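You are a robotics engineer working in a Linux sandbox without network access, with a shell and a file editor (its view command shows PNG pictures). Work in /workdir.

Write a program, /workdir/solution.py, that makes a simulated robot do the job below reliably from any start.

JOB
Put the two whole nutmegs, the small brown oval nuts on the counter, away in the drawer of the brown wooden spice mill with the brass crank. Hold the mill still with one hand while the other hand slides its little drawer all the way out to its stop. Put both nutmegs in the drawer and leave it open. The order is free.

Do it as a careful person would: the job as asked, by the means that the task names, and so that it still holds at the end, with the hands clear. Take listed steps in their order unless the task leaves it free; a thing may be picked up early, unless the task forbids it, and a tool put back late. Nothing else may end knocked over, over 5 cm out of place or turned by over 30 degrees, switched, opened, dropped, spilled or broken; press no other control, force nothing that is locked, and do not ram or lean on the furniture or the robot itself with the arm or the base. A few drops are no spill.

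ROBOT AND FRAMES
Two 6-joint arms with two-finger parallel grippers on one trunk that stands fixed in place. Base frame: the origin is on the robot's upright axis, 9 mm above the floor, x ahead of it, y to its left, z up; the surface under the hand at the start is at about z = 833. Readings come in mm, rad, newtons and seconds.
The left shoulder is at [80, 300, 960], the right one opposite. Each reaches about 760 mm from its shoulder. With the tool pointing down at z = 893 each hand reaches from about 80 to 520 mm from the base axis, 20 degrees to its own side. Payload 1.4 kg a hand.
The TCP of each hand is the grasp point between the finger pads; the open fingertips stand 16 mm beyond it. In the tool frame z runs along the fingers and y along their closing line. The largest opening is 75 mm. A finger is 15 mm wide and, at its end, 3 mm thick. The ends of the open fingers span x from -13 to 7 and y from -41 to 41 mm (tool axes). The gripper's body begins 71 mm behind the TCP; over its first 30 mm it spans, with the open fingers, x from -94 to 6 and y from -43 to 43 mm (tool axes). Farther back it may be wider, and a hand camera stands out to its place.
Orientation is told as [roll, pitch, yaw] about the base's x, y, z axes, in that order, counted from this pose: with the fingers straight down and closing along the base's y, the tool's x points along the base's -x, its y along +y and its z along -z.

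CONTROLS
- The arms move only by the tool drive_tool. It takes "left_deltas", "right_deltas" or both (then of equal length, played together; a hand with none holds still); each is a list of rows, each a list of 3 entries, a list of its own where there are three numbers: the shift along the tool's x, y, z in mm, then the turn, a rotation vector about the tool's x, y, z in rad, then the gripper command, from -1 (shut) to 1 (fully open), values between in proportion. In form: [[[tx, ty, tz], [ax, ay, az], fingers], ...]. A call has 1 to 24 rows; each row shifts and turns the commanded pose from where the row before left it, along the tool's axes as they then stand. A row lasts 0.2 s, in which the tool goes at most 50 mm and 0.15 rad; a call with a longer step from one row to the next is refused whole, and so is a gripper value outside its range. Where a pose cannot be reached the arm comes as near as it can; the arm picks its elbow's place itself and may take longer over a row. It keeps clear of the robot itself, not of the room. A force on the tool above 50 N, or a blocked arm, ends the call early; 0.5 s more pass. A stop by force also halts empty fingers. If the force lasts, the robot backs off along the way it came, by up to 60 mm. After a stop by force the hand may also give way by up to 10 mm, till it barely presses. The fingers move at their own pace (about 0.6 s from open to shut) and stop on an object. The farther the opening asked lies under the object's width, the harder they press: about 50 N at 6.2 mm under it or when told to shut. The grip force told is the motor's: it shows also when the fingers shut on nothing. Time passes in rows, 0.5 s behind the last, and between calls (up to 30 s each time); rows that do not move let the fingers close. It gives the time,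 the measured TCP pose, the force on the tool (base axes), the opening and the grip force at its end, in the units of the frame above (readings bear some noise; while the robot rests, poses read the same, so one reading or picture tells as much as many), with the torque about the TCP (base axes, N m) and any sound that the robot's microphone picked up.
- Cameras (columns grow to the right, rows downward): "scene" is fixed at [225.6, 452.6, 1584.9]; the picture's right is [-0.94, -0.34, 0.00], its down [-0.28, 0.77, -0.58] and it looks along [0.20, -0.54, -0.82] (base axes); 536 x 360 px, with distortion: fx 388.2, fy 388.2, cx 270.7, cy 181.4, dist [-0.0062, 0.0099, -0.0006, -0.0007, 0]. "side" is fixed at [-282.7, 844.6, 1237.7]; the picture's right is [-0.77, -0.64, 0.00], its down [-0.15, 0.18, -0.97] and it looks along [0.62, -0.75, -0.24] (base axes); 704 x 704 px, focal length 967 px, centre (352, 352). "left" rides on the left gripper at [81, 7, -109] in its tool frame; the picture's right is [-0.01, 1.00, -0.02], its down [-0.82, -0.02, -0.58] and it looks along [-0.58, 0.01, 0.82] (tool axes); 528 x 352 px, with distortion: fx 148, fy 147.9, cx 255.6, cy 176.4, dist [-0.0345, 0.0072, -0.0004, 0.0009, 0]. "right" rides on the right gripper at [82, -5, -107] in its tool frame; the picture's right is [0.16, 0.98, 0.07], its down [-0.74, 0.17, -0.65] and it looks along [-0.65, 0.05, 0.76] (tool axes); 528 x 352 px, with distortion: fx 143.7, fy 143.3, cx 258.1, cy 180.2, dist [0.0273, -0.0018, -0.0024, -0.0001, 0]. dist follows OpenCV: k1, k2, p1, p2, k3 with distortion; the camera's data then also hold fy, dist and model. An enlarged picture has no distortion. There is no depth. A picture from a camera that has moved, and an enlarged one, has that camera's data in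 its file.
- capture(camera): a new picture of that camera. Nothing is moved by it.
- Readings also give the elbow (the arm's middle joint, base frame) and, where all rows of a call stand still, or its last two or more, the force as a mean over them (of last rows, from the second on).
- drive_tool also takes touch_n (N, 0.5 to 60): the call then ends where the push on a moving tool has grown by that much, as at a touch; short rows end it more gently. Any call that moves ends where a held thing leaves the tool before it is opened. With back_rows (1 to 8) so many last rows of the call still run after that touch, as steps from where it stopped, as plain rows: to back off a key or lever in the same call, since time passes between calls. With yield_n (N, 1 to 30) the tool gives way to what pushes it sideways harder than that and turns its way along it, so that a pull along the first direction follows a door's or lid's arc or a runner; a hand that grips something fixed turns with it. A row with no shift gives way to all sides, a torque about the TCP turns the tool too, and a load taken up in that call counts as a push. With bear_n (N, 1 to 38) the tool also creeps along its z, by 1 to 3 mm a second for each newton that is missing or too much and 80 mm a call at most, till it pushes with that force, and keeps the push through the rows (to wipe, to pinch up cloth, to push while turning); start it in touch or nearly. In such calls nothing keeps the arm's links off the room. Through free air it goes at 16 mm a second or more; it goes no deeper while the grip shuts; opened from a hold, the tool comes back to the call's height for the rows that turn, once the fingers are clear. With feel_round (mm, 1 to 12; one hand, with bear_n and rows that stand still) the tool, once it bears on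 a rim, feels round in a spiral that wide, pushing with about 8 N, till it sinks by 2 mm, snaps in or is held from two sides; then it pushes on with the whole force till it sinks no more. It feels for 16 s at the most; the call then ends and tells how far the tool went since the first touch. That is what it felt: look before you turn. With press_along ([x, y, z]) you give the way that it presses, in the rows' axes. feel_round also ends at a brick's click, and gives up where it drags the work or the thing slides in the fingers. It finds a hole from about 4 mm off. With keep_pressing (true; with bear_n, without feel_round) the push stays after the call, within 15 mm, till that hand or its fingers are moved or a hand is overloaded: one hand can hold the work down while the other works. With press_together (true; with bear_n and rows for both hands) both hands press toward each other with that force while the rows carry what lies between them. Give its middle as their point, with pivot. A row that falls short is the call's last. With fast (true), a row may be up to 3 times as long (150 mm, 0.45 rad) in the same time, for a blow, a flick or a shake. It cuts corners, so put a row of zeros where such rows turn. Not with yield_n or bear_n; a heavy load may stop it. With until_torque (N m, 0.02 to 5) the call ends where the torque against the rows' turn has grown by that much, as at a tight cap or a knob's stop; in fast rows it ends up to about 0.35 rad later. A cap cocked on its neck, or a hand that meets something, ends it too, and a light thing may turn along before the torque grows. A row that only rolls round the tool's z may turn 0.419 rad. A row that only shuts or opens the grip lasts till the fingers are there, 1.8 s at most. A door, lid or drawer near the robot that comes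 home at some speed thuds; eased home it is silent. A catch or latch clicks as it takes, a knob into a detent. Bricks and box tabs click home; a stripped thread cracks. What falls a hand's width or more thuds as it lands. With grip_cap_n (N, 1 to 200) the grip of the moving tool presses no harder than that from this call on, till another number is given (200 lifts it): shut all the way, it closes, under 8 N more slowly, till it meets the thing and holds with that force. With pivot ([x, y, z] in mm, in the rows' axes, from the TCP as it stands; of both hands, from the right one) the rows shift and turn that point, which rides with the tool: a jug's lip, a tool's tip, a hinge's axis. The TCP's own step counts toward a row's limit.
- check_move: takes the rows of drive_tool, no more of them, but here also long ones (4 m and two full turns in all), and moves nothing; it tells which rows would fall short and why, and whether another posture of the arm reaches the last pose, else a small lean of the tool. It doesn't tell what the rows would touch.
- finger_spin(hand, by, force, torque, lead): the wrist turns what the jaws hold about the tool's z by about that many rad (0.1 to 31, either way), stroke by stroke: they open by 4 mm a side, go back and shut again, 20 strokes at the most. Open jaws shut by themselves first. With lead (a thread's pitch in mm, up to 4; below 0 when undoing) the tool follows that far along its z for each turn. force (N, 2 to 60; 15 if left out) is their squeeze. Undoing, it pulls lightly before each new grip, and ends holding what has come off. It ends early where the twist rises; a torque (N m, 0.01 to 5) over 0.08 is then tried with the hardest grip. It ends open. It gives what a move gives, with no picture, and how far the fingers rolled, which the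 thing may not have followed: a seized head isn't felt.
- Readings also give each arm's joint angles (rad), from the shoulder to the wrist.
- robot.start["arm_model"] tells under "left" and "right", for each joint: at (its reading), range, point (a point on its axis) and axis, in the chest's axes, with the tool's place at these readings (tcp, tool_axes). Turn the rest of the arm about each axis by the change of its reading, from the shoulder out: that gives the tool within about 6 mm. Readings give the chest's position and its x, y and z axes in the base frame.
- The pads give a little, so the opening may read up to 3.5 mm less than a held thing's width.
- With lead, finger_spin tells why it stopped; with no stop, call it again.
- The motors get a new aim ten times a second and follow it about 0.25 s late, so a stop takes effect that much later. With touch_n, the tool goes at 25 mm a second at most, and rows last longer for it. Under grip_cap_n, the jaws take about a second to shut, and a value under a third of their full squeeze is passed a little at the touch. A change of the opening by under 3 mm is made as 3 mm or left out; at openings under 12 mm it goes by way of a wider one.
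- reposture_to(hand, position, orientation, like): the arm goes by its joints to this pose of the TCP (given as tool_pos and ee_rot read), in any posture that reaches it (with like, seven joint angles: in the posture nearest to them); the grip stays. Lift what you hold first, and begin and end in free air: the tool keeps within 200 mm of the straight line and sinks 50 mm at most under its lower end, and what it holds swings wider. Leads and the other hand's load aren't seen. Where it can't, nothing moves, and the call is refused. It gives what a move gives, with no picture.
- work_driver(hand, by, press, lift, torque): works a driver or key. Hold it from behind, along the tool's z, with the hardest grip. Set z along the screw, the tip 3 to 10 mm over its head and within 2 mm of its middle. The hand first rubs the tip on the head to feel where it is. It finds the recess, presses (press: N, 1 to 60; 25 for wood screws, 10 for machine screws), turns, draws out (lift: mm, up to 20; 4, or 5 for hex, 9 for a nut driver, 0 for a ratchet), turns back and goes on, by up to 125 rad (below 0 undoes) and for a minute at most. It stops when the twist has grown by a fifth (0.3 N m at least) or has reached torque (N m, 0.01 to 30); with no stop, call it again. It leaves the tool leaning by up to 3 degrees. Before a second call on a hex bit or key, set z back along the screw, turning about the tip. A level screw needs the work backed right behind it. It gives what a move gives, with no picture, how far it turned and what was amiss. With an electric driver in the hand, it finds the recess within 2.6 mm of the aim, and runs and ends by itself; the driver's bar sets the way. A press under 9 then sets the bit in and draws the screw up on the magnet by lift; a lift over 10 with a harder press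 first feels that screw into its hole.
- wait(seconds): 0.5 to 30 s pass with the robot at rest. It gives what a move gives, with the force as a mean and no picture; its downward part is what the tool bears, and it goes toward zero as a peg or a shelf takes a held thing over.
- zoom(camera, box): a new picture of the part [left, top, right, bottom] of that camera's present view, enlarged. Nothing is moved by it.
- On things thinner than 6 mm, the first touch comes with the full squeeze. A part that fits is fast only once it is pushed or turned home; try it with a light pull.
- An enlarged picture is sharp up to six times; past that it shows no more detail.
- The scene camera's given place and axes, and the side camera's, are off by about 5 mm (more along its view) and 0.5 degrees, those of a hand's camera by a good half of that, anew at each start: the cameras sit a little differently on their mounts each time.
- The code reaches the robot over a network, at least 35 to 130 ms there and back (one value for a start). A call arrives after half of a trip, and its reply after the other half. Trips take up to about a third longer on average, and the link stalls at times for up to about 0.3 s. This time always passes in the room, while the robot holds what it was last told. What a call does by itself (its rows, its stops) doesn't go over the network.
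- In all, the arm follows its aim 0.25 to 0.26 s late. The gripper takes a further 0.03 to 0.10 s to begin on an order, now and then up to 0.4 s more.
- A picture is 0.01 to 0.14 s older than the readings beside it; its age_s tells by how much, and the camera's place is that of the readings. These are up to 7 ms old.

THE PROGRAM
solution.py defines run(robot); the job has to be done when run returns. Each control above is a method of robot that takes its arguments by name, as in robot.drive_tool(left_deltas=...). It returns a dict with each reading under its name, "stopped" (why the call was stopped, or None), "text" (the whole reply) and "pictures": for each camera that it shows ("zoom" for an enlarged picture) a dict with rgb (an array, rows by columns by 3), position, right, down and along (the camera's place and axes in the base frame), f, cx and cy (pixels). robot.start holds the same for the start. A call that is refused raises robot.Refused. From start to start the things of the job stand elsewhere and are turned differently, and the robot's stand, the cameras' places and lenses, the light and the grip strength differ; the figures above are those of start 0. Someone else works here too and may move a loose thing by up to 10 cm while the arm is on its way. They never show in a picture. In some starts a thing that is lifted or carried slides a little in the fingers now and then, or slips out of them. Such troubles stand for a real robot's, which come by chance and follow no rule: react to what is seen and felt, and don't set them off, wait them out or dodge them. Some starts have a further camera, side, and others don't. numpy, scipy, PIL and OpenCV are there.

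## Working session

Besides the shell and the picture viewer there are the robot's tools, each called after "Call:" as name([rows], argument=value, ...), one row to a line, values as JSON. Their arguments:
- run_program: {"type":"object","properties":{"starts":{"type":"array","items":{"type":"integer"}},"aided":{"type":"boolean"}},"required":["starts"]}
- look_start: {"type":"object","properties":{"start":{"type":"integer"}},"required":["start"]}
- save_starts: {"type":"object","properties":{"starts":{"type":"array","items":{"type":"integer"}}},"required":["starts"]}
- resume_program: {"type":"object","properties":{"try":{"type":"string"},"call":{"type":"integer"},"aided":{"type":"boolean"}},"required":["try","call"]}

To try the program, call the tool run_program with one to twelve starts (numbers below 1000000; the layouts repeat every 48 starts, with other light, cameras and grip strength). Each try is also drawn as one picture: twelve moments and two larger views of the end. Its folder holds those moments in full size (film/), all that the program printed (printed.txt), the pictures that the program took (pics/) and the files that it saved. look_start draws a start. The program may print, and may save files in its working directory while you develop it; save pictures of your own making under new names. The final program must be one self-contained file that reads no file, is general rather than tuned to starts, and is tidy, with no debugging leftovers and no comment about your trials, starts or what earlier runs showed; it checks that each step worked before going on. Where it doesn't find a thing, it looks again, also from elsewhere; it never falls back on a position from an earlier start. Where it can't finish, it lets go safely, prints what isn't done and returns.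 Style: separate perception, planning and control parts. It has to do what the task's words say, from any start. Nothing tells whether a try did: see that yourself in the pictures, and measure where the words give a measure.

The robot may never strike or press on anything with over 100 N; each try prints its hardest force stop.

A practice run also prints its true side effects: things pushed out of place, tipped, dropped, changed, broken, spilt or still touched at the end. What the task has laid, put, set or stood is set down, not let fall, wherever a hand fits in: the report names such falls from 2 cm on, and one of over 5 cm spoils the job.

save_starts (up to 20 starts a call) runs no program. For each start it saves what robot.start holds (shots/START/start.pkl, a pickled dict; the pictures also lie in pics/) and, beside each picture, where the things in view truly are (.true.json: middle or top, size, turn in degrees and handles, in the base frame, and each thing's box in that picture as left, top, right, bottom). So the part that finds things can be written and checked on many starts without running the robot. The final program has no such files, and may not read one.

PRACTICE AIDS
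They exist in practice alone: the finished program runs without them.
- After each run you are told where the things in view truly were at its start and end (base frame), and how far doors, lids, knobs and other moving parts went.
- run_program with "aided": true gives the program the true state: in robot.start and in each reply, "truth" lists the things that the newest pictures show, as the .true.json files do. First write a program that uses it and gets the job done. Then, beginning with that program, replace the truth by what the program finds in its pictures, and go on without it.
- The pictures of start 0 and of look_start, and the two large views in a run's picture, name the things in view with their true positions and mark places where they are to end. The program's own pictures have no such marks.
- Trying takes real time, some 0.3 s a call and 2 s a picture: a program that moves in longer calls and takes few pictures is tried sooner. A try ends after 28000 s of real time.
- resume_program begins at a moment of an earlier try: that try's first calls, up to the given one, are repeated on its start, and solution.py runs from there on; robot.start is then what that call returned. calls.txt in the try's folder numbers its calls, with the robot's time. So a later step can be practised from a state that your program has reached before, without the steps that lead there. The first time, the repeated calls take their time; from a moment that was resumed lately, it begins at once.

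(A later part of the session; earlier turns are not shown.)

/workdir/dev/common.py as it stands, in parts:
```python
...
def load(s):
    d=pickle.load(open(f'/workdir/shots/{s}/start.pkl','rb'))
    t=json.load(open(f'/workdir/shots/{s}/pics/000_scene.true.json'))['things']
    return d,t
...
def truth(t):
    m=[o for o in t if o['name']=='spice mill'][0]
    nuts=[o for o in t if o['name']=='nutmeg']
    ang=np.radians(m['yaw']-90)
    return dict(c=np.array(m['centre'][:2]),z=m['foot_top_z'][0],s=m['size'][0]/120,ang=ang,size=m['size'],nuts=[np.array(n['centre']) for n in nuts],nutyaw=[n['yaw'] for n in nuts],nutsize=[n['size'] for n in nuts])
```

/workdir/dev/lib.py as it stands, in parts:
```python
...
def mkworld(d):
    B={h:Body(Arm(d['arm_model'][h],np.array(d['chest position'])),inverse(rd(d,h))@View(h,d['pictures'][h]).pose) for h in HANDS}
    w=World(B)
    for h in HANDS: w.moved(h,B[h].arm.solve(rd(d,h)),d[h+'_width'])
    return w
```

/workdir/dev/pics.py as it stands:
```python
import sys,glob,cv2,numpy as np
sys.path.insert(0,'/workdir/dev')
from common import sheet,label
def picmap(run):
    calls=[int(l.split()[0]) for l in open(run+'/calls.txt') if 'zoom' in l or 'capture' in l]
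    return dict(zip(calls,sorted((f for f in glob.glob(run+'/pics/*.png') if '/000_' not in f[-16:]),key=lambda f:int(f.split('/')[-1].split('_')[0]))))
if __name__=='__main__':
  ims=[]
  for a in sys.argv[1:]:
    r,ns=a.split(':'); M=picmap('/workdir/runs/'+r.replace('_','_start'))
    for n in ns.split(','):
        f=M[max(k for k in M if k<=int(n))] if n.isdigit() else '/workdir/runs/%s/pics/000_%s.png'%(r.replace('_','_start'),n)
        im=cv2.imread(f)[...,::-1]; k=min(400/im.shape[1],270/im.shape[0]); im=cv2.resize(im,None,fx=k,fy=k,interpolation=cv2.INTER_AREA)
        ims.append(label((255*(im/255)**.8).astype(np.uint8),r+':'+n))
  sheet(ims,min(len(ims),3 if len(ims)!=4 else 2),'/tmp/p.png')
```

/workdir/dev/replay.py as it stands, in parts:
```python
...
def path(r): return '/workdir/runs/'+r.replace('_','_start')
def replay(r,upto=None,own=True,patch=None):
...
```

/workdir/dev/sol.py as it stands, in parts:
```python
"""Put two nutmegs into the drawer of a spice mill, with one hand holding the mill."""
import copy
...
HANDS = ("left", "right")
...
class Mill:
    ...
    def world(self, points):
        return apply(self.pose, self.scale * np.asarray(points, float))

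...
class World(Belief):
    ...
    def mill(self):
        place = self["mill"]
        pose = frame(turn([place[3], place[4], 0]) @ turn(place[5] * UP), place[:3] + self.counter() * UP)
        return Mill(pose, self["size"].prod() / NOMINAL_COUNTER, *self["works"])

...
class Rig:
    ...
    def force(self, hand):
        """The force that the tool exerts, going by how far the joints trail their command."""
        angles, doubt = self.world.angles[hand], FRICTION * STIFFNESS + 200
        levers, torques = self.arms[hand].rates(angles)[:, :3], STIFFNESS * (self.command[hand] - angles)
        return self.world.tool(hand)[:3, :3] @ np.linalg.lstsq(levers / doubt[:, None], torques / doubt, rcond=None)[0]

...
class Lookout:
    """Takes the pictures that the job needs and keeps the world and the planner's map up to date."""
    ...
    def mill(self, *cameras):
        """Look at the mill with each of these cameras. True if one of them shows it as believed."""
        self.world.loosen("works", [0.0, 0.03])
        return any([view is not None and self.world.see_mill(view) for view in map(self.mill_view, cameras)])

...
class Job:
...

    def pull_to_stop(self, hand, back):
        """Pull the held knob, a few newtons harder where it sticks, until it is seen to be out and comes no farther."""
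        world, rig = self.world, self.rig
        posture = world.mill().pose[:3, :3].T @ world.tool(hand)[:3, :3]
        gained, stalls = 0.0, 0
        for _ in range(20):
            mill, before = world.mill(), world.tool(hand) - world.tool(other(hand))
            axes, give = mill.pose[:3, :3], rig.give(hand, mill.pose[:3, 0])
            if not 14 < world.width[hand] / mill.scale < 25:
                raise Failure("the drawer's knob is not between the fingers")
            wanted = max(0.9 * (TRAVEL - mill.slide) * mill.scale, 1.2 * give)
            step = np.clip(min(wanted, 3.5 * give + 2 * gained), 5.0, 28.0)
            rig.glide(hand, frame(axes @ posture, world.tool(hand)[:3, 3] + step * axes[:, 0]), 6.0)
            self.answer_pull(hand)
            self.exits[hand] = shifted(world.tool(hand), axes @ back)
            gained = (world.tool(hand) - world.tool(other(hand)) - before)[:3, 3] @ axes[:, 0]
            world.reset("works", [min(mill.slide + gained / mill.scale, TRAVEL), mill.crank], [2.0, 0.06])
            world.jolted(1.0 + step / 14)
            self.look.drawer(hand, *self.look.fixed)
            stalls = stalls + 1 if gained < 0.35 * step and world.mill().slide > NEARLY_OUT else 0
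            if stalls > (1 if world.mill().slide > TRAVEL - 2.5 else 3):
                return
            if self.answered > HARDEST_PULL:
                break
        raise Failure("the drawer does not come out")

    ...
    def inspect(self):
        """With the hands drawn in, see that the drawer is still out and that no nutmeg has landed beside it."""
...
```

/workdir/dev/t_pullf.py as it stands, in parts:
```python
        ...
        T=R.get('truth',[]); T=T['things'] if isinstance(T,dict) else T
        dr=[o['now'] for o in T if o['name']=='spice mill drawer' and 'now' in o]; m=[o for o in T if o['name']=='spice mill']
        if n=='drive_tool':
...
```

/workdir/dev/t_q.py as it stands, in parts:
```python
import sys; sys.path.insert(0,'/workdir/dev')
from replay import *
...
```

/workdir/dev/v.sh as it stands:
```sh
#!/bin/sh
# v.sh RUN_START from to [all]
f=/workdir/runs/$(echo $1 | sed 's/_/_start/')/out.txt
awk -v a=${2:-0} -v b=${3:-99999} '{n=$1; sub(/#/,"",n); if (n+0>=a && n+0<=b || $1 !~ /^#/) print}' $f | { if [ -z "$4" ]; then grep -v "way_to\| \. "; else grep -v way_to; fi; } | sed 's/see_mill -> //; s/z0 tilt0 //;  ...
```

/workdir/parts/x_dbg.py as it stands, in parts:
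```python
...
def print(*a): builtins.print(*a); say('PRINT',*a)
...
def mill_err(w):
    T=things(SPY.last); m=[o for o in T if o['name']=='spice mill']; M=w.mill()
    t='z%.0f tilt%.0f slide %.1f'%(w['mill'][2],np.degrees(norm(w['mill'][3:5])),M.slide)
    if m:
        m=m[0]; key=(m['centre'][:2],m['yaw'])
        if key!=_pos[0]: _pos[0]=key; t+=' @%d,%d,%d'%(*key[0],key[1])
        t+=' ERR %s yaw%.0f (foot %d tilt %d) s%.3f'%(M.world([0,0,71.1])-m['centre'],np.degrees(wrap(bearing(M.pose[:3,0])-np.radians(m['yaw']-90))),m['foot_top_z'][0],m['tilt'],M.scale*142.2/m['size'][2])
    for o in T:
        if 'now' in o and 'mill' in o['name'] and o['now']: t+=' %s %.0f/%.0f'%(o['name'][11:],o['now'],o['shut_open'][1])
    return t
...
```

```bash
cd /workdir && cat > dev/t_pull.py <<'EOF'
"steps of a pull"
import sys; sys.path.insert(0,'/workdir/dev')
from replay import *
import inspect
def things(r):
    T=r.get('truth',[]); return T['things'] if isinstance(T,dict) else T
def patch(S):
    f=S.Lookout.drawer
    def g(s,*c):
        r=f(s,*c); fr=inspect.currentframe().f_back
        if fr.f_code.co_name=='pull_to_stop':
            v=fr.f_locals; j=v['self']; T=[o for _,_,R in S.SPY.log[-4:] for o in things(R)]
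            m=[o for o in T if o['name']=='spice mill'][-1:]; d=[o for o in T if o['name']=='spice mill drawer' and 'now' in o][-1:]
            print(len(S.SPY.log)-1,'give %.1f step %.0f gain %.1f F %.1f ans %.1f slide %.0f'%(v['give'],v['step'],v['gained'],j.rig.force(v['hand'])@v['axes'][:,0],j.answered,s.world.mill().slide),
                  'TRUE',*['%.0f'%(64.3*o['now']/o['shut_open'][1]) for o in d],*['%d,%d,%d y%d t%d'%(*o['centre'],o['yaw'],o['tilt']) for o in m])
        return r
    S.Lookout.drawer=g
for a in sys.argv[1:]:
    r,n=a.split(':'); print(r); replay(r,int(n),patch=patch)
EOF
python dev/t_pull.py 016_103:133 016_110:150 016_115:160 016_114:140 016_98:80 016_116:110
```

```text
016_103
54 give 4.4 step 15 gain 18.6 F 3.7 ans 4.1 slide 23 TRUE 14 463,-188,927 y-96 t0
59 give 4.2 step 28 gain 27.3 F 5.5 ans 5.4 slide 40 TRUE 40 463,-188,927 y-96 t0
62 give 4.0 step 22 gain 23.0 F 2.2 ans 2.1 slide 63 TRUE 64 464,-188,927 y-96 t0
65 give 3.7 step 5 gain 3.3 F 7.1 ans 7.4 slide 64 TRUE 65 462,-190,927 y-96 t0
68 give 3.6 step 5 gain 4.5 F 10.8 ans 11.3 slide 63 TRUE 65 465,-191,928 y-96 t1
70 give 3.5 step 5 gain 2.3 F 12.2 ans 11.3 slide 64 TRUE 65 466,-191,929 y-96 t3
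75 give 3.4 step 5 gain 4.9 F 13.4 ans 14.6 slide 64 TRUE 65 469,-191,931 y-97 t4
80 give 3.5 step 5 gain 2.5 F 11.2 ans 11.5 slide 64 TRUE 65 471,-191,933 y-97 t6
85 give 3.5 step 5 gain 3.4 F 13.9 ans 14.5 slide 64 TRUE 65 470,-191,934 y-98 t8
89 give 3.7 step 5 gain 2.7 F 15.1 ans 14.5 slide 64 TRUE 65 470,-191,935 y-98 t9
93 give 3.5 step 5 gain 2.5 F 15.4 ans 14.5 slide 64 TRUE 65 470,-190,936 y-99 t10
98 give 3.5 step 5 gain 6.0 F 17.7 ans 18.8 slide 64 TRUE 65 472,-190,938 y-100 t13
102 give 3.4 step 5 gain 3.4 F 17.7 ans 18.8 slide 64 TRUE 65 473,-189,940 y-100 t15
106 give 3.4 step 5 gain 2.6 F 18.2 ans 18.8 slide 64 TRUE 65 473,-189,941 y-101 t17
110 give 3.4 step 5 gain 1.5 F 19.0 ans 18.8 slide 64 TRUE 65 472,-188,942 y-101 t18
115 give 3.4 step 5 gain 2.5 F 21.5 ans 21.6 slide 64 TRUE 65 472,-189,943 y-101 t20
119 give 3.4 step 5 gain 1.4 F 22.0 ans 21.6 slide 64 TRUE 65 472,-188,944 y-101 t21
124 give 3.4 step 5 gain 2.4 F 23.8 ans 23.8 slide 64 TRUE 65 471,-188,944 y-101 t22
129 give 3.4 step 5 gain 1.7 F 26.1 ans 25.8 slide 64 TRUE 65 471,-188,945 y-101 t23
133 give 3.4 step 5 gain 1.9 F 25.6 ans 25.8 slide 64 TRUE 65 470,-186,946 y-101 t26
Setback: the drawer does not come out.
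016_110
Setback: the left arm stopped (stopped in row 6 (left hand): the held thing left the tool; the commanded pose is now the measured one).
122 give 2.9 step 10 gain 7.5 F 2.0 ans 1.8 slide 5 TRUE 5 301,410,1110 y-1 t1
126 give 2.9 step 25 gain 25.0 F 3.3 ans 3.4 slide 22 TRUE 27 299,412,1110 y0 t1
129 give 2.9 step 28 gain 25.9 F 4.4 ans 3.4 slide 50 TRUE 49 299,412,1110 y0 t1
131 give 3.0 step 15 gain 13.6 F 4.2 ans 3.4 slide 61 TRUE 61 299,412,1110 y0 t1
134 give 3.0 step 5 gain 4.2 F 5.6 ans 5.3 slide 64 TRUE 65 298,413,1111 y0 t1
137 give 3.0 step 5 gain 0.9 F 7.8 ans 7.3 slide 64 TRUE 65 296,414,1111 y0 t1
140 give 3.0 step 5 gain 2.6 F 10.0 ans 9.5 slide 62 TRUE 65 294,415,1110 y-1 t2
143 give 2.9 step 5 gain 1.6 F 11.6 ans 11.7 slide 56 TRUE 65 291,416,1110 y-2 t3
146 give 2.8 step 8 gain 2.2 F 15.5 ans 15.6 slide 56 TRUE 65 286,418,1108 y-3 t4
149 give 2.8 step 9 gain 2.2 F 19.0 ans 18.7 slide 55 TRUE 65 280,419,1107 y-4 t6
016_115
86 give 3.5 step 12 gain 12.9 F 3.8 ans 3.8 slide 11 TRUE 8 549,-299,1045 y-111 t0
90 give 3.5 step 28 gain 27.8 F 4.0 ans 3.8 slide 35 TRUE 33 549,-299,1045 y-111 t0
92 give 3.5 step 28 gain 27.2 F 4.3 ans 3.8 slide 57 TRUE 57 549,-299,1045 y-111 t0
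96 give 3.5 step 7 gain 7.8 F 3.6 ans 3.8 slide 64 TRUE 63 549,-299,1045 y-111 t0
101 give 3.5 step 5 gain 2.5 F 8.9 ans 8.7 slide 65 TRUE 64 549,-299,1045 y-111 t0
104 give 3.5 step 5 gain 1.4 F 13.2 ans 13.2 slide 63 TRUE 64 550,-299,1045 y-111 t0
107 give 3.4 step 5 gain 2.4 F 18.7 ans 17.4 slide 64 TRUE 64 556,-297,1045 y-112 t1
110 give 3.2 step 5 gain 4.1 F 20.1 ans 20.3 slide 64 TRUE 64 560,-296,1047 y-112 t2
114 give 3.1 step 5 gain 1.8 F 21.0 ans 20.3 slide 63 TRUE 64 562,-296,1048 y-113 t3
119 give 3.8 step 5 gain 2.3 F 22.2 ans 22.1 slide 64 TRUE 64 563,-295,1049 y-114 t4
123 give 3.7 step 5 gain 1.4 F 22.8 ans 22.1 slide 64 TRUE 64 564,-294,1050 y-115 t5
128 give 3.7 step 5 gain 2.0 F 24.4 ans 24.2 slide 64 TRUE 64 564,-294,1051 y-116 t6
132 give 3.7 step 5 gain 1.8 F 24.7 ans 24.2 slide 64 TRUE 64 565,-293,1053 y-116 t7
137 give 3.6 step 5 gain 2.0 F 26.9 ans 26.6 slide 64 TRUE 64 565,-293,1053 y-117 t8
140 give 3.6 step 5 gain 1.9 F 27.3 ans 26.6 slide 63 TRUE 64 565,-292,1055 y-117 t10
145 give 2.0 step 5 gain 2.2 F 21.2 ans 21.2 slide 64 TRUE 64 567,-291,1056 y-118 t11
149 give 2.5 step 5 gain 0.4 F 22.5 ans 22.6 slide 63 TRUE 64 566,-290,1056 y-118 t11
153 give 2.6 step 5 gain 1.4 F 24.1 ans 24.2 slide 62 TRUE 64 566,-290,1056 y-118 t11
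016_114
Setback: the left arm stopped (stopped in row 3 (left hand): the force on the tool passed its limit at 50 N (the readings are from after the stop); the commanded pose is now the measured one).
94 give 3.2 step 11 gain 12.2 F 2.6 ans 2.5 slide 8 TRUE 8 467,356,1060 y-8 t0
98 give 3.2 step 28 gain 27.4 F 3.4 ans 2.5 slide 32 TRUE 31 467,356,1060 y-8 t0
102 give 3.2 step 28 gain 28.3 F 3.1 ans 2.5 slide 56 TRUE 56 467,356,1060 y-8 t0
105 give 3.2 step 9 gain 8.4 F 4.2 ans 4.2 slide 64 TRUE 62 467,356,1060 y-8 t0
109 give 3.3 step 5 gain 3.6 F 6.0 ans 6.0 slide 65 TRUE 65 467,356,1060 y-8 t0
113 give 3.3 step 5 gain 2.1 F 9.7 ans 9.6 slide 65 TRUE 65 467,356,1060 y-8 t0
116 give 3.2 step 5 gain 2.3 F 14.1 ans 14.2 slide 65 TRUE 65 466,356,1060 y-8 t0
119 give 3.2 step 5 gain 2.0 F 17.3 ans 17.2 slide 65 TRUE 65 464,358,1060 y-10 t0
124 give 3.1 step 5 gain 2.0 F 19.3 ans 20.0 slide 65 TRUE 65 460,362,1060 y-12 t0
126 give 2.5 step 5 gain 0.3 F 21.1 ans 20.0 slide 65 TRUE 65 456,365,1060 y-15 t0
128 give 2.5 step 5 gain 1.0 F 20.6 ans 20.0 slide 64 TRUE 65 454,366,1060 y-17 t0
016_98
54 give 5.4 step 19 gain 16.6 F 1.8 ans 1.9 slide 12 TRUE 12 518,-65,935 y164 t0
56 give 5.4 step 28 gain 27.8 F 1.5 ans 1.9 slide 40 TRUE 39 518,-65,935 y164 t0
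58 give 5.4 step 23 gain 19.8 F 1.9 ans 1.9 slide 58 TRUE 58 518,-65,935 y164 t0
62 give 5.4 step 6 gain 2.0 F 3.2 ans 3.1 slide 59 TRUE 59 518,-65,935 y164 t0
64 give 5.4 step 6 gain 5.8 F 2.9 ans 3.1 slide 64 TRUE 64 518,-65,935 y164 t0
66 give 5.4 step 6 gain 0.5 F 4.2 ans 3.1 slide 65 TRUE 64 518,-65,935 y164 t0
69 give 5.4 step 6 gain 1.5 F 5.7 ans 5.6 slide 65 TRUE 64 517,-65,935 y164 t0
016_116
85 give 7.5 step 26 gain 21.6 F 1.5 ans 1.5 slide 17 TRUE 16 339,292,1089 y45 t2
87 give 7.5 step 28 gain 29.7 F 1.3 ans 1.5 slide 44 TRUE 42 338,292,1088 y45 t2
89 give 7.5 step 21 gain 21.6 F 0.9 ans 1.5 slide 63 TRUE 61 338,293,1088 y45 t2
91 give 7.5 step 9 gain 3.9 F 1.7 ans 1.5 slide 66 TRUE 64 338,292,1088 y45 t2
94 give 7.4 step 9 gain 1.2 F 2.8 ans 2.8 slide 66 TRUE 64 338,292,1088 y45 t3
97 give 7.4 step 9 gain 1.0 F 4.1 ans 4.1 slide 66 TRUE 64 338,291,1088 y45 t2
```

```bash
cd /workdir && dev/v.sh 016_99 52 66 all | cut -c1-200; echo; dev/v.sh 016_110 38 46 all | cut -c1-200; echo; dev/v.sh 016_114 0 9 all | cut -c1-200
```

```text
 #52 left 182/0.88 z24 tilt1 slide 2.5 @389,637,82 [9 -5.5 0.5] (foot 995 tilt 1) 
 #53 scene 240/0.97 z24 tilt1 slide 2.5 [8.9 -5 0.2] (foot 995 tilt 1) 
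 #54 side 178/0.79 z23 tilt1 slide 2.6 [9.3 -5 -0.4] (foot 995 tilt 1) 
 #55  l n8 t87 [394.9 539.7 1142.8] F [7 3.5 -4.7] w 4.8 52 
 #56  l n4 t89 [393.7 540.2 1141.5] F [-0.7 -1.3 -12.9] w 4.8 53 
 #56 4.2 mm 1.0 
 #57  l n8 t91 [397.4 487.8 1137.7] F [3.1 1.2 -8.5] w 4.8 53 
 #58  l n1 t92 [395.9 488.5 1137.6] F [1.7 -0.7 -11.5] w 4.8 53 
 #58 1.6 mm 0.5 
 #59 ! l n8 t94 [416.8 450.7 1234.7] F [-0.4 0.8 -0.5] w 0.0 40 stopped in row 8 (left hand): the held thing left the tool; the commanded pose is now the measured one
#59 PRINT Setback: the left arm stopped (stopped in row 8 (left hand): the held thing left the tool; the commanded pose is now the measured one).
#59 recover 
 #61 scene 235/0.96 slide 2.6 @425,494,46 [10.8 -5 -1.2] crank 2/360 
 #62 side 212/0.80 slide 2.6 [10.8 -4.8 -1.4] crank 2/360 
 #63 left 151/0.99 slide 2.6 [10.4 -5.2 -1.2] crank 2/360 
 #64 right NO 15/0.71 15/0.71 
 #64 release_mill 
 #65  l n1 t97 [416.4 450.9 1234.5] F [0.2 0 1.6] w 0.0 41 
 #66  l n3 t99 [416.4 451 1234.5] F [-0.4 -0.1 -0.5] w 25.8 0 

 #38  l n7 t68 [301 668.5 1122.6] F [1.8 1.7 2.5] w 25.9 0 
 #38 0.7 mm 0.4 
 #39  l n3 t69 [300.5 668.5 1123] F [-1.4 -2.8 0] w 5.3 56 
 #40 left 194/0.87 [3.4 1.5 -0.9] 
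 #40 carry_mill 
 #40 lift_mill 
 #41  l n22 t75 [299.9 672.7 1130.5] F [3.4 5.9 -6.5] w 4.8 56 
 #42 ! l n10 t77 [312.7 688.7 1245.5] F [0 0.5 0.9] w 0.0 43 stopped in row 6 (left hand): the held thing left the tool; the commanded pose is now the measured one
#42 PRINT Setback: the left arm stopped (stopped in row 6 (left hand): the held thing left the tool; the commanded pose is now the measured one).
#42 recover 
 #44 scene 218/0.94 @303,720,15 [4.6 1.7 -1.5] crank -5/360 
 #45 side 289/0.99 [4.6 1.7 -1.6] crank -5/360 
 #46 left 173/0.97 [4.5 2.3 -2] crank -5/360 
 #46 release_mill 

#2 lock_on -> scene True 263/0.97 190/0.70 186/0.78 126/0.49 @527,442,-8 [19.5 2.9 -4.8] 
#3 ! l n8 t4 [295.6 246 883.9] F [0.4 -0.1 0.3] w 75.1 0 stops so far: 1, the hardest at 50 N | stopped in row 3 (left hand): the force on the tool passed its limit at 50 N (the readings are
#3 PRINT Setback: the left arm stopped (stopped in row 3 (left hand): the force on the tool passed its limit at 50 N (the readings are from after the stop); the commanded pose is now the mea
#5 lock_on -> scene True 199/0.83 183/0.74 221/0.97 191/0.75 [19 1.8 -4.9] 
#6 ! l n7 t7 [223.7 298.8 1025.9] F [1.8 0.1 1.2] w 75.1 0 stops so far: 1, the hardest at 50 N
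#7 ! r n9 t10 [224.7 -300.8 1028] F [1.2 -1.2 1.8] w 75.1 0 stops so far: 1, the hardest at 50 N
#7 survey (2,)
 #8 scene 261/0.97 [18.5 1.7 -5] 
```

```bash
cd /workdir/dev && python - <<'EOF'
from lib import *
for s in range(48):
    d,t=load(s); T=truth(t); w=mkworld(d)
    p=[d[h+'_tool_pos'] for h in HANDS]
    if min(q[2] for q in p)<T['z']+30: print(s,'z',T['z'],np.round(p).tolist(),w.angles['left'])
EOF
ls ../runs/016_start114/pics | head -12; python - <<'EOF'
import cv2,glob,numpy as np
f=sorted(glob.glob('/workdir/runs/016_start114/pics/000_*.png'))
ims=[cv2.resize(cv2.imread(x),(480,320)) for x in f if 'right' not in x]
cv2.imwrite('/tmp/p.png',np.hstack(ims))
EOF
```

```text
1 z 876.0 [[307.0, 298.0, 885.0], [306.0, -302.0, 884.0]] [-0.01  0.14  1.82  1.17  0.    0.  ]
2 z 863.0 [[398.0, 300.0, 887.0], [399.0, -301.0, 886.0]] [0.   0.46 1.38 1.29 0.01 0.  ]
3 z 973.0 [[153.0, 548.0, 1033.0], [398.0, -300.0, 885.0]] [ 1.06  0.06  1.31  1.77 -0.01  1.06]
5 z 944.0 [[306.0, 301.0, 885.0], [398.0, -301.0, 885.0]] [0.   0.14 1.82 1.18 0.   0.  ]
6 z 970.0 [[244.0, 464.0, 1034.0], [398.0, -303.0, 885.0]] [0.63 0.02 1.34 1.74 0.01 0.63]
8 z 878.0 [[306.0, 299.0, 885.0], [306.0, -303.0, 884.0]] [-0.01  0.14  1.82  1.18 -0.01  0.  ]
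11 z 975.0 [[398.0, 300.0, 884.0], [495.0, -298.0, 1036.0]] [-0.    0.47  1.39  1.28 -0.01  0.  ]
12 z 950.0 [[238.0, 462.0, 1034.0], [398.0, -301.0, 884.0]] [0.63 0.02 1.35 1.77 0.   0.64]
14 z 979.0 [[398.0, 298.0, 885.0], [396.0, -303.0, 884.0]] [-0.    0.47  1.39  1.28  0.01  0.  ]
15 z 881.0 [[306.0, 302.0, 885.0], [306.0, -300.0, 884.0]] [ 0.01  0.14  1.83  1.17 -0.    0.01]
16 z 952.0 [[306.0, 301.0, 885.0], [306.0, -300.0, 885.0]] [0.   0.14 1.82 1.18 0.   0.01]
17 z 889.0 [[299.0, 244.0, 892.0], [300.0, -378.0, 890.0]] [-0.19  0.12  1.81  1.2   0.   -0.19]
18 z 977.0 [[300.0, 244.0, 868.0], [396.0, -300.0, 884.0]] [-0.19  0.16  1.87  1.1   0.01 -0.19]
19 z 964.0 [[302.0, 300.0, 889.0], [303.0, -300.0, 884.0]] [0.01 0.13 1.82 1.21 0.01 0.  ]
20 z 970.0 [[155.0, 548.0, 1033.0], [397.0, -302.0, 884.0]] [1.06 0.06 1.31 1.77 0.   1.06]
21 z 871.0 [[306.0, 300.0, 885.0], [307.0, -298.0, 884.0]] [-0.01  0.14  1.83  1.17 -0.01  0.  ]
24 z 956.0 [[307.0, 302.0, 884.0], [303.0, -300.0, 884.0]] [0.01 0.14 1.82 1.17 0.   0.  ]
25 z 860.0 [[399.0, 303.0, 886.0], [398.0, -300.0, 884.0]] [ 0.    0.47  1.38  1.28 -0.01  0.  ]
26 z 875.0 [[309.0, 301.0, 886.0], [306.0, -299.0, 884.0]] [0.01 0.14 1.82 1.17 0.01 0.  ]
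27 z 958.0 [[237.0, 463.0, 1035.0], [399.0, -299.0, 884.0]] [ 0.63  0.02  1.34  1.77 -0.01  0.63]
28 z 973.0 [[396.0, 298.0, 885.0], [399.0, -300.0, 885.0]] [-0.    0.46  1.39  1.29  0.01  0.  ]
32 z 875.0 [[305.0, 300.0, 885.0], [306.0, -301.0, 884.0]] [-0.01  0.14  1.83  1.18 -0.01  0.01]
33 z 982.0 [[238.0, 461.0, 1034.0], [306.0, -302.0, 884.0]] [0.63 0.02 1.34 1.77 0.   0.63]
36 z 863.0 [[397.0, 300.0, 885.0], [303.0, -298.0, 884.0]] [-0.    0.47  1.38  1.29 -0.01  0.01]
39 z 983.0 [[397.0, 302.0, 884.0], [397.0, -301.0, 884.0]] [ 0.    0.47  1.39  1.29 -0.01  0.01]
40 z 979.0 [[396.0, 300.0, 885.0], [393.0, -303.0, 884.0]] [0.   0.47 1.39 1.29 0.01 0.01]
41 z 965.0 [[236.0, 463.0, 1035.0], [399.0, -303.0, 885.0]] [ 0.63  0.02  1.34  1.77 -0.01  0.63]
42 z 863.0 [[307.0, 300.0, 885.0], [307.0, -304.0, 885.0]] [0.01 0.14 1.82 1.17 0.01 0.  ]
43 z 951.0 [[161.0, 540.0, 986.0], [398.0, -301.0, 885.0]] [1.03 0.03 1.53 1.57 0.   1.02]
44 z 942.0 [[237.0, 463.0, 1034.0], [299.0, -247.0, 884.0]] [ 0.63  0.02  1.35  1.77 -0.01  0.63]
45 z 965.0 [[300.0, 244.0, 864.0], [307.0, -300.0, 884.0]] [-0.19  0.17  1.88  1.08  0.01 -0.19]
46 z 878.0 [[302.0, 298.0, 893.0], [305.0, -301.0, 884.0]] [-0.01  0.12  1.81  1.22  0.    0.  ]
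000_left.json
000_left.png
000_right.json
000_right.png
000_scene.json
000_scene.png
000_side.json
000_side.png
001_scene.json
001_scene.png
002_zoom.json
002_zoom.png
```

View /tmp/p.png

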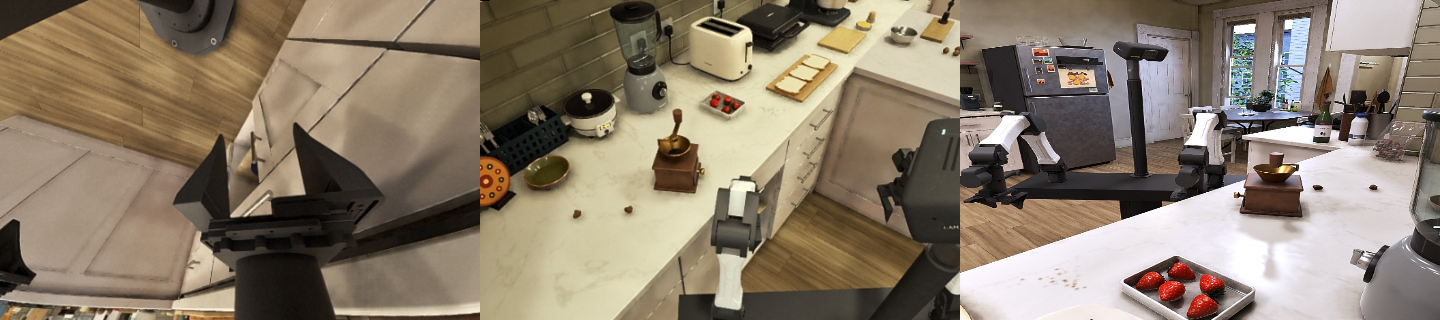

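```bash
cd /workdir && dev/v.sh 016_110 151 176 all | grep -v "scene\|side\|answer" | cut -c1-210 | sed 's/stops so far: 1//'; grep -n "reposture" runs/016_start110/calls.txt | head; dev/v.sh 016_118 176 185 all | cut -c1-150
```

```text
 #151 ! l n5 t212 [278.1 355.8 1142] F [-0.3 -1.1 -6.2] w 6.7 57  | stopped in row 5 (left hand): the arm was blocked; the commanded pose is now the measured one
#151 PRINT Setback: the left arm stopped (stopped in row 5 (left hand): the arm was blocked; the commanded pose is now the measured one).
#151 recover 
 #153 ! r n5 t215 [261.1 256.9 1049.3] F [-0.6 0.9 -0.9] w 22.1 56 
 #154 ! l n5 t217 [277.2 365.4 1143.3] F [1.2 -3 -5.8] w 7.2 57 
 #155 ! r n5 t218 [259.1 261.7 1048.5] F [-0.5 -3.3 -2.9] w 22.1 57 
 #156 ! l n4 t220 [276.8 367 1144] F [0.4 -1.7 -6.7] w 7.2 56 
 #157 ! r n5 t222 [257.6 267.9 1047.4] F [-0.5 -0.5 -0.6] w 22.1 56 
 #158 ! l n4 t223 [275.9 367.8 1143.7] F [-0.7 1 -9.3] w 7.0 56 
 #159 ! r n6 t225 [254.8 277.4 1043.8] F [-1.3 -5.2 -0.4] w 22.1 56 
 #160 ! r n8 t227 [247.2 297.6 1038.7] F [-0.5 -11.2 -2.5] w 22.1 57 
 #161 ! l n2 t228 [268.9 369.5 1141] F [-1.6 -0.4 -9.8] w 6.2 57 
 #162 ! r n3 t230 [226.4 307.9 1041.3] F [-1 -4.1 -1] w 31.9 0 
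 #163 ! r n13 t233 [263 220.3 1074.6] F [1.7 1.3 -0.5] w 31.9 0 
 #164 ! r n2 t234 [260.9 214.2 1080.4] F [1 3.3 -0.6] w 31.9 0 
 #164 6.2 mm 1.4 
 #165 ! l n19 t238 [278.6 298.5 1117.9] F [-4 -0.3 -18.7] w 5.3 56 
 #168 left 175/0.74 z-9 tilt22 slide 54.7 [3.5 0.5 -0.4] yaw3 (foot 937 tilt 22) drawer 20/74 crank -5/360 
 #169 right 204/0.89 z-9 tilt22 slide 52.6 [3.4 0.7 -0.4] yaw3 (foot 937 tilt 22) drawer 20/74 crank -5/360 
 #170 ! r n23 t245 [301.8 -291 998.2] F [2.9 0.8 3.5] w 31.9 0 
#170 PRINT Setback: the right arm was stopped on its way.
#170 recover 
 #174 left 193/0.72 186/0.69 z-9 tilt21 slide 52.8 [2.7 0.4 -0] yaw3 (foot 937 tilt 22) drawer 20/74 crank -5/360 
 #175 ! r n1 t249 [301.3 -291.8 997.6] F [2.6 0.8 2] w 31.9 0 
#175 PRINT Setback: the right arm was stopped on its way.
#175 recover 
51:51 85.1 s reposture_to
248:248 342.3 s reposture_to
 #176  l n1 t254 [548 -6.1 1002.7] F [1.4 0.2 2.7] w 25.8 0 
 #176 0.6 mm 0.3 
 #177 left 206/0.93 slide 61.0 [0.4 -5.6 0.2] yaw-1 drawer 62/65 
 #178  l n7 t257 [550.1 -18.1 975.8] F [-0.4 0.5 1.9] w 25.8 0 
 #179  l n2 t258 [549.2 -19.2 976.1] F [-0.3 -0.1 0.2] w 25.8 0 
 #180  l n1 t258 [551.4 -18.5 980.7] F [6.3 -5 1.7] w 25.8 0 
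 #180 2.8 mm 0.3 
 #181  l n3 t260 [551.1 -18.5 978.8] F [-0.3 0.8 -0.1] w 5.2 49 
 #182 left 233/0.94 slide 61.0 @559,-54,-171 [1.2 -4.9 0] yaw-1 drawer 62/65 
 #182 pull_drawer ['right']
 #183  l n18 t264 [548.8 -17.6 974.4] F [-3.6 3.1 6.5] w 5.2 50 
 #183 approach right merit -0.7 z[1 0.1 -0.3] y[-0.3 -0 -1]
#183 PRINT Setback: the right arm finds no free way.
#183 recover 
 #185 scene 206/0.96 slide 61.0 [0.5 -4.7 0] yaw-1 drawer 62/65 
```

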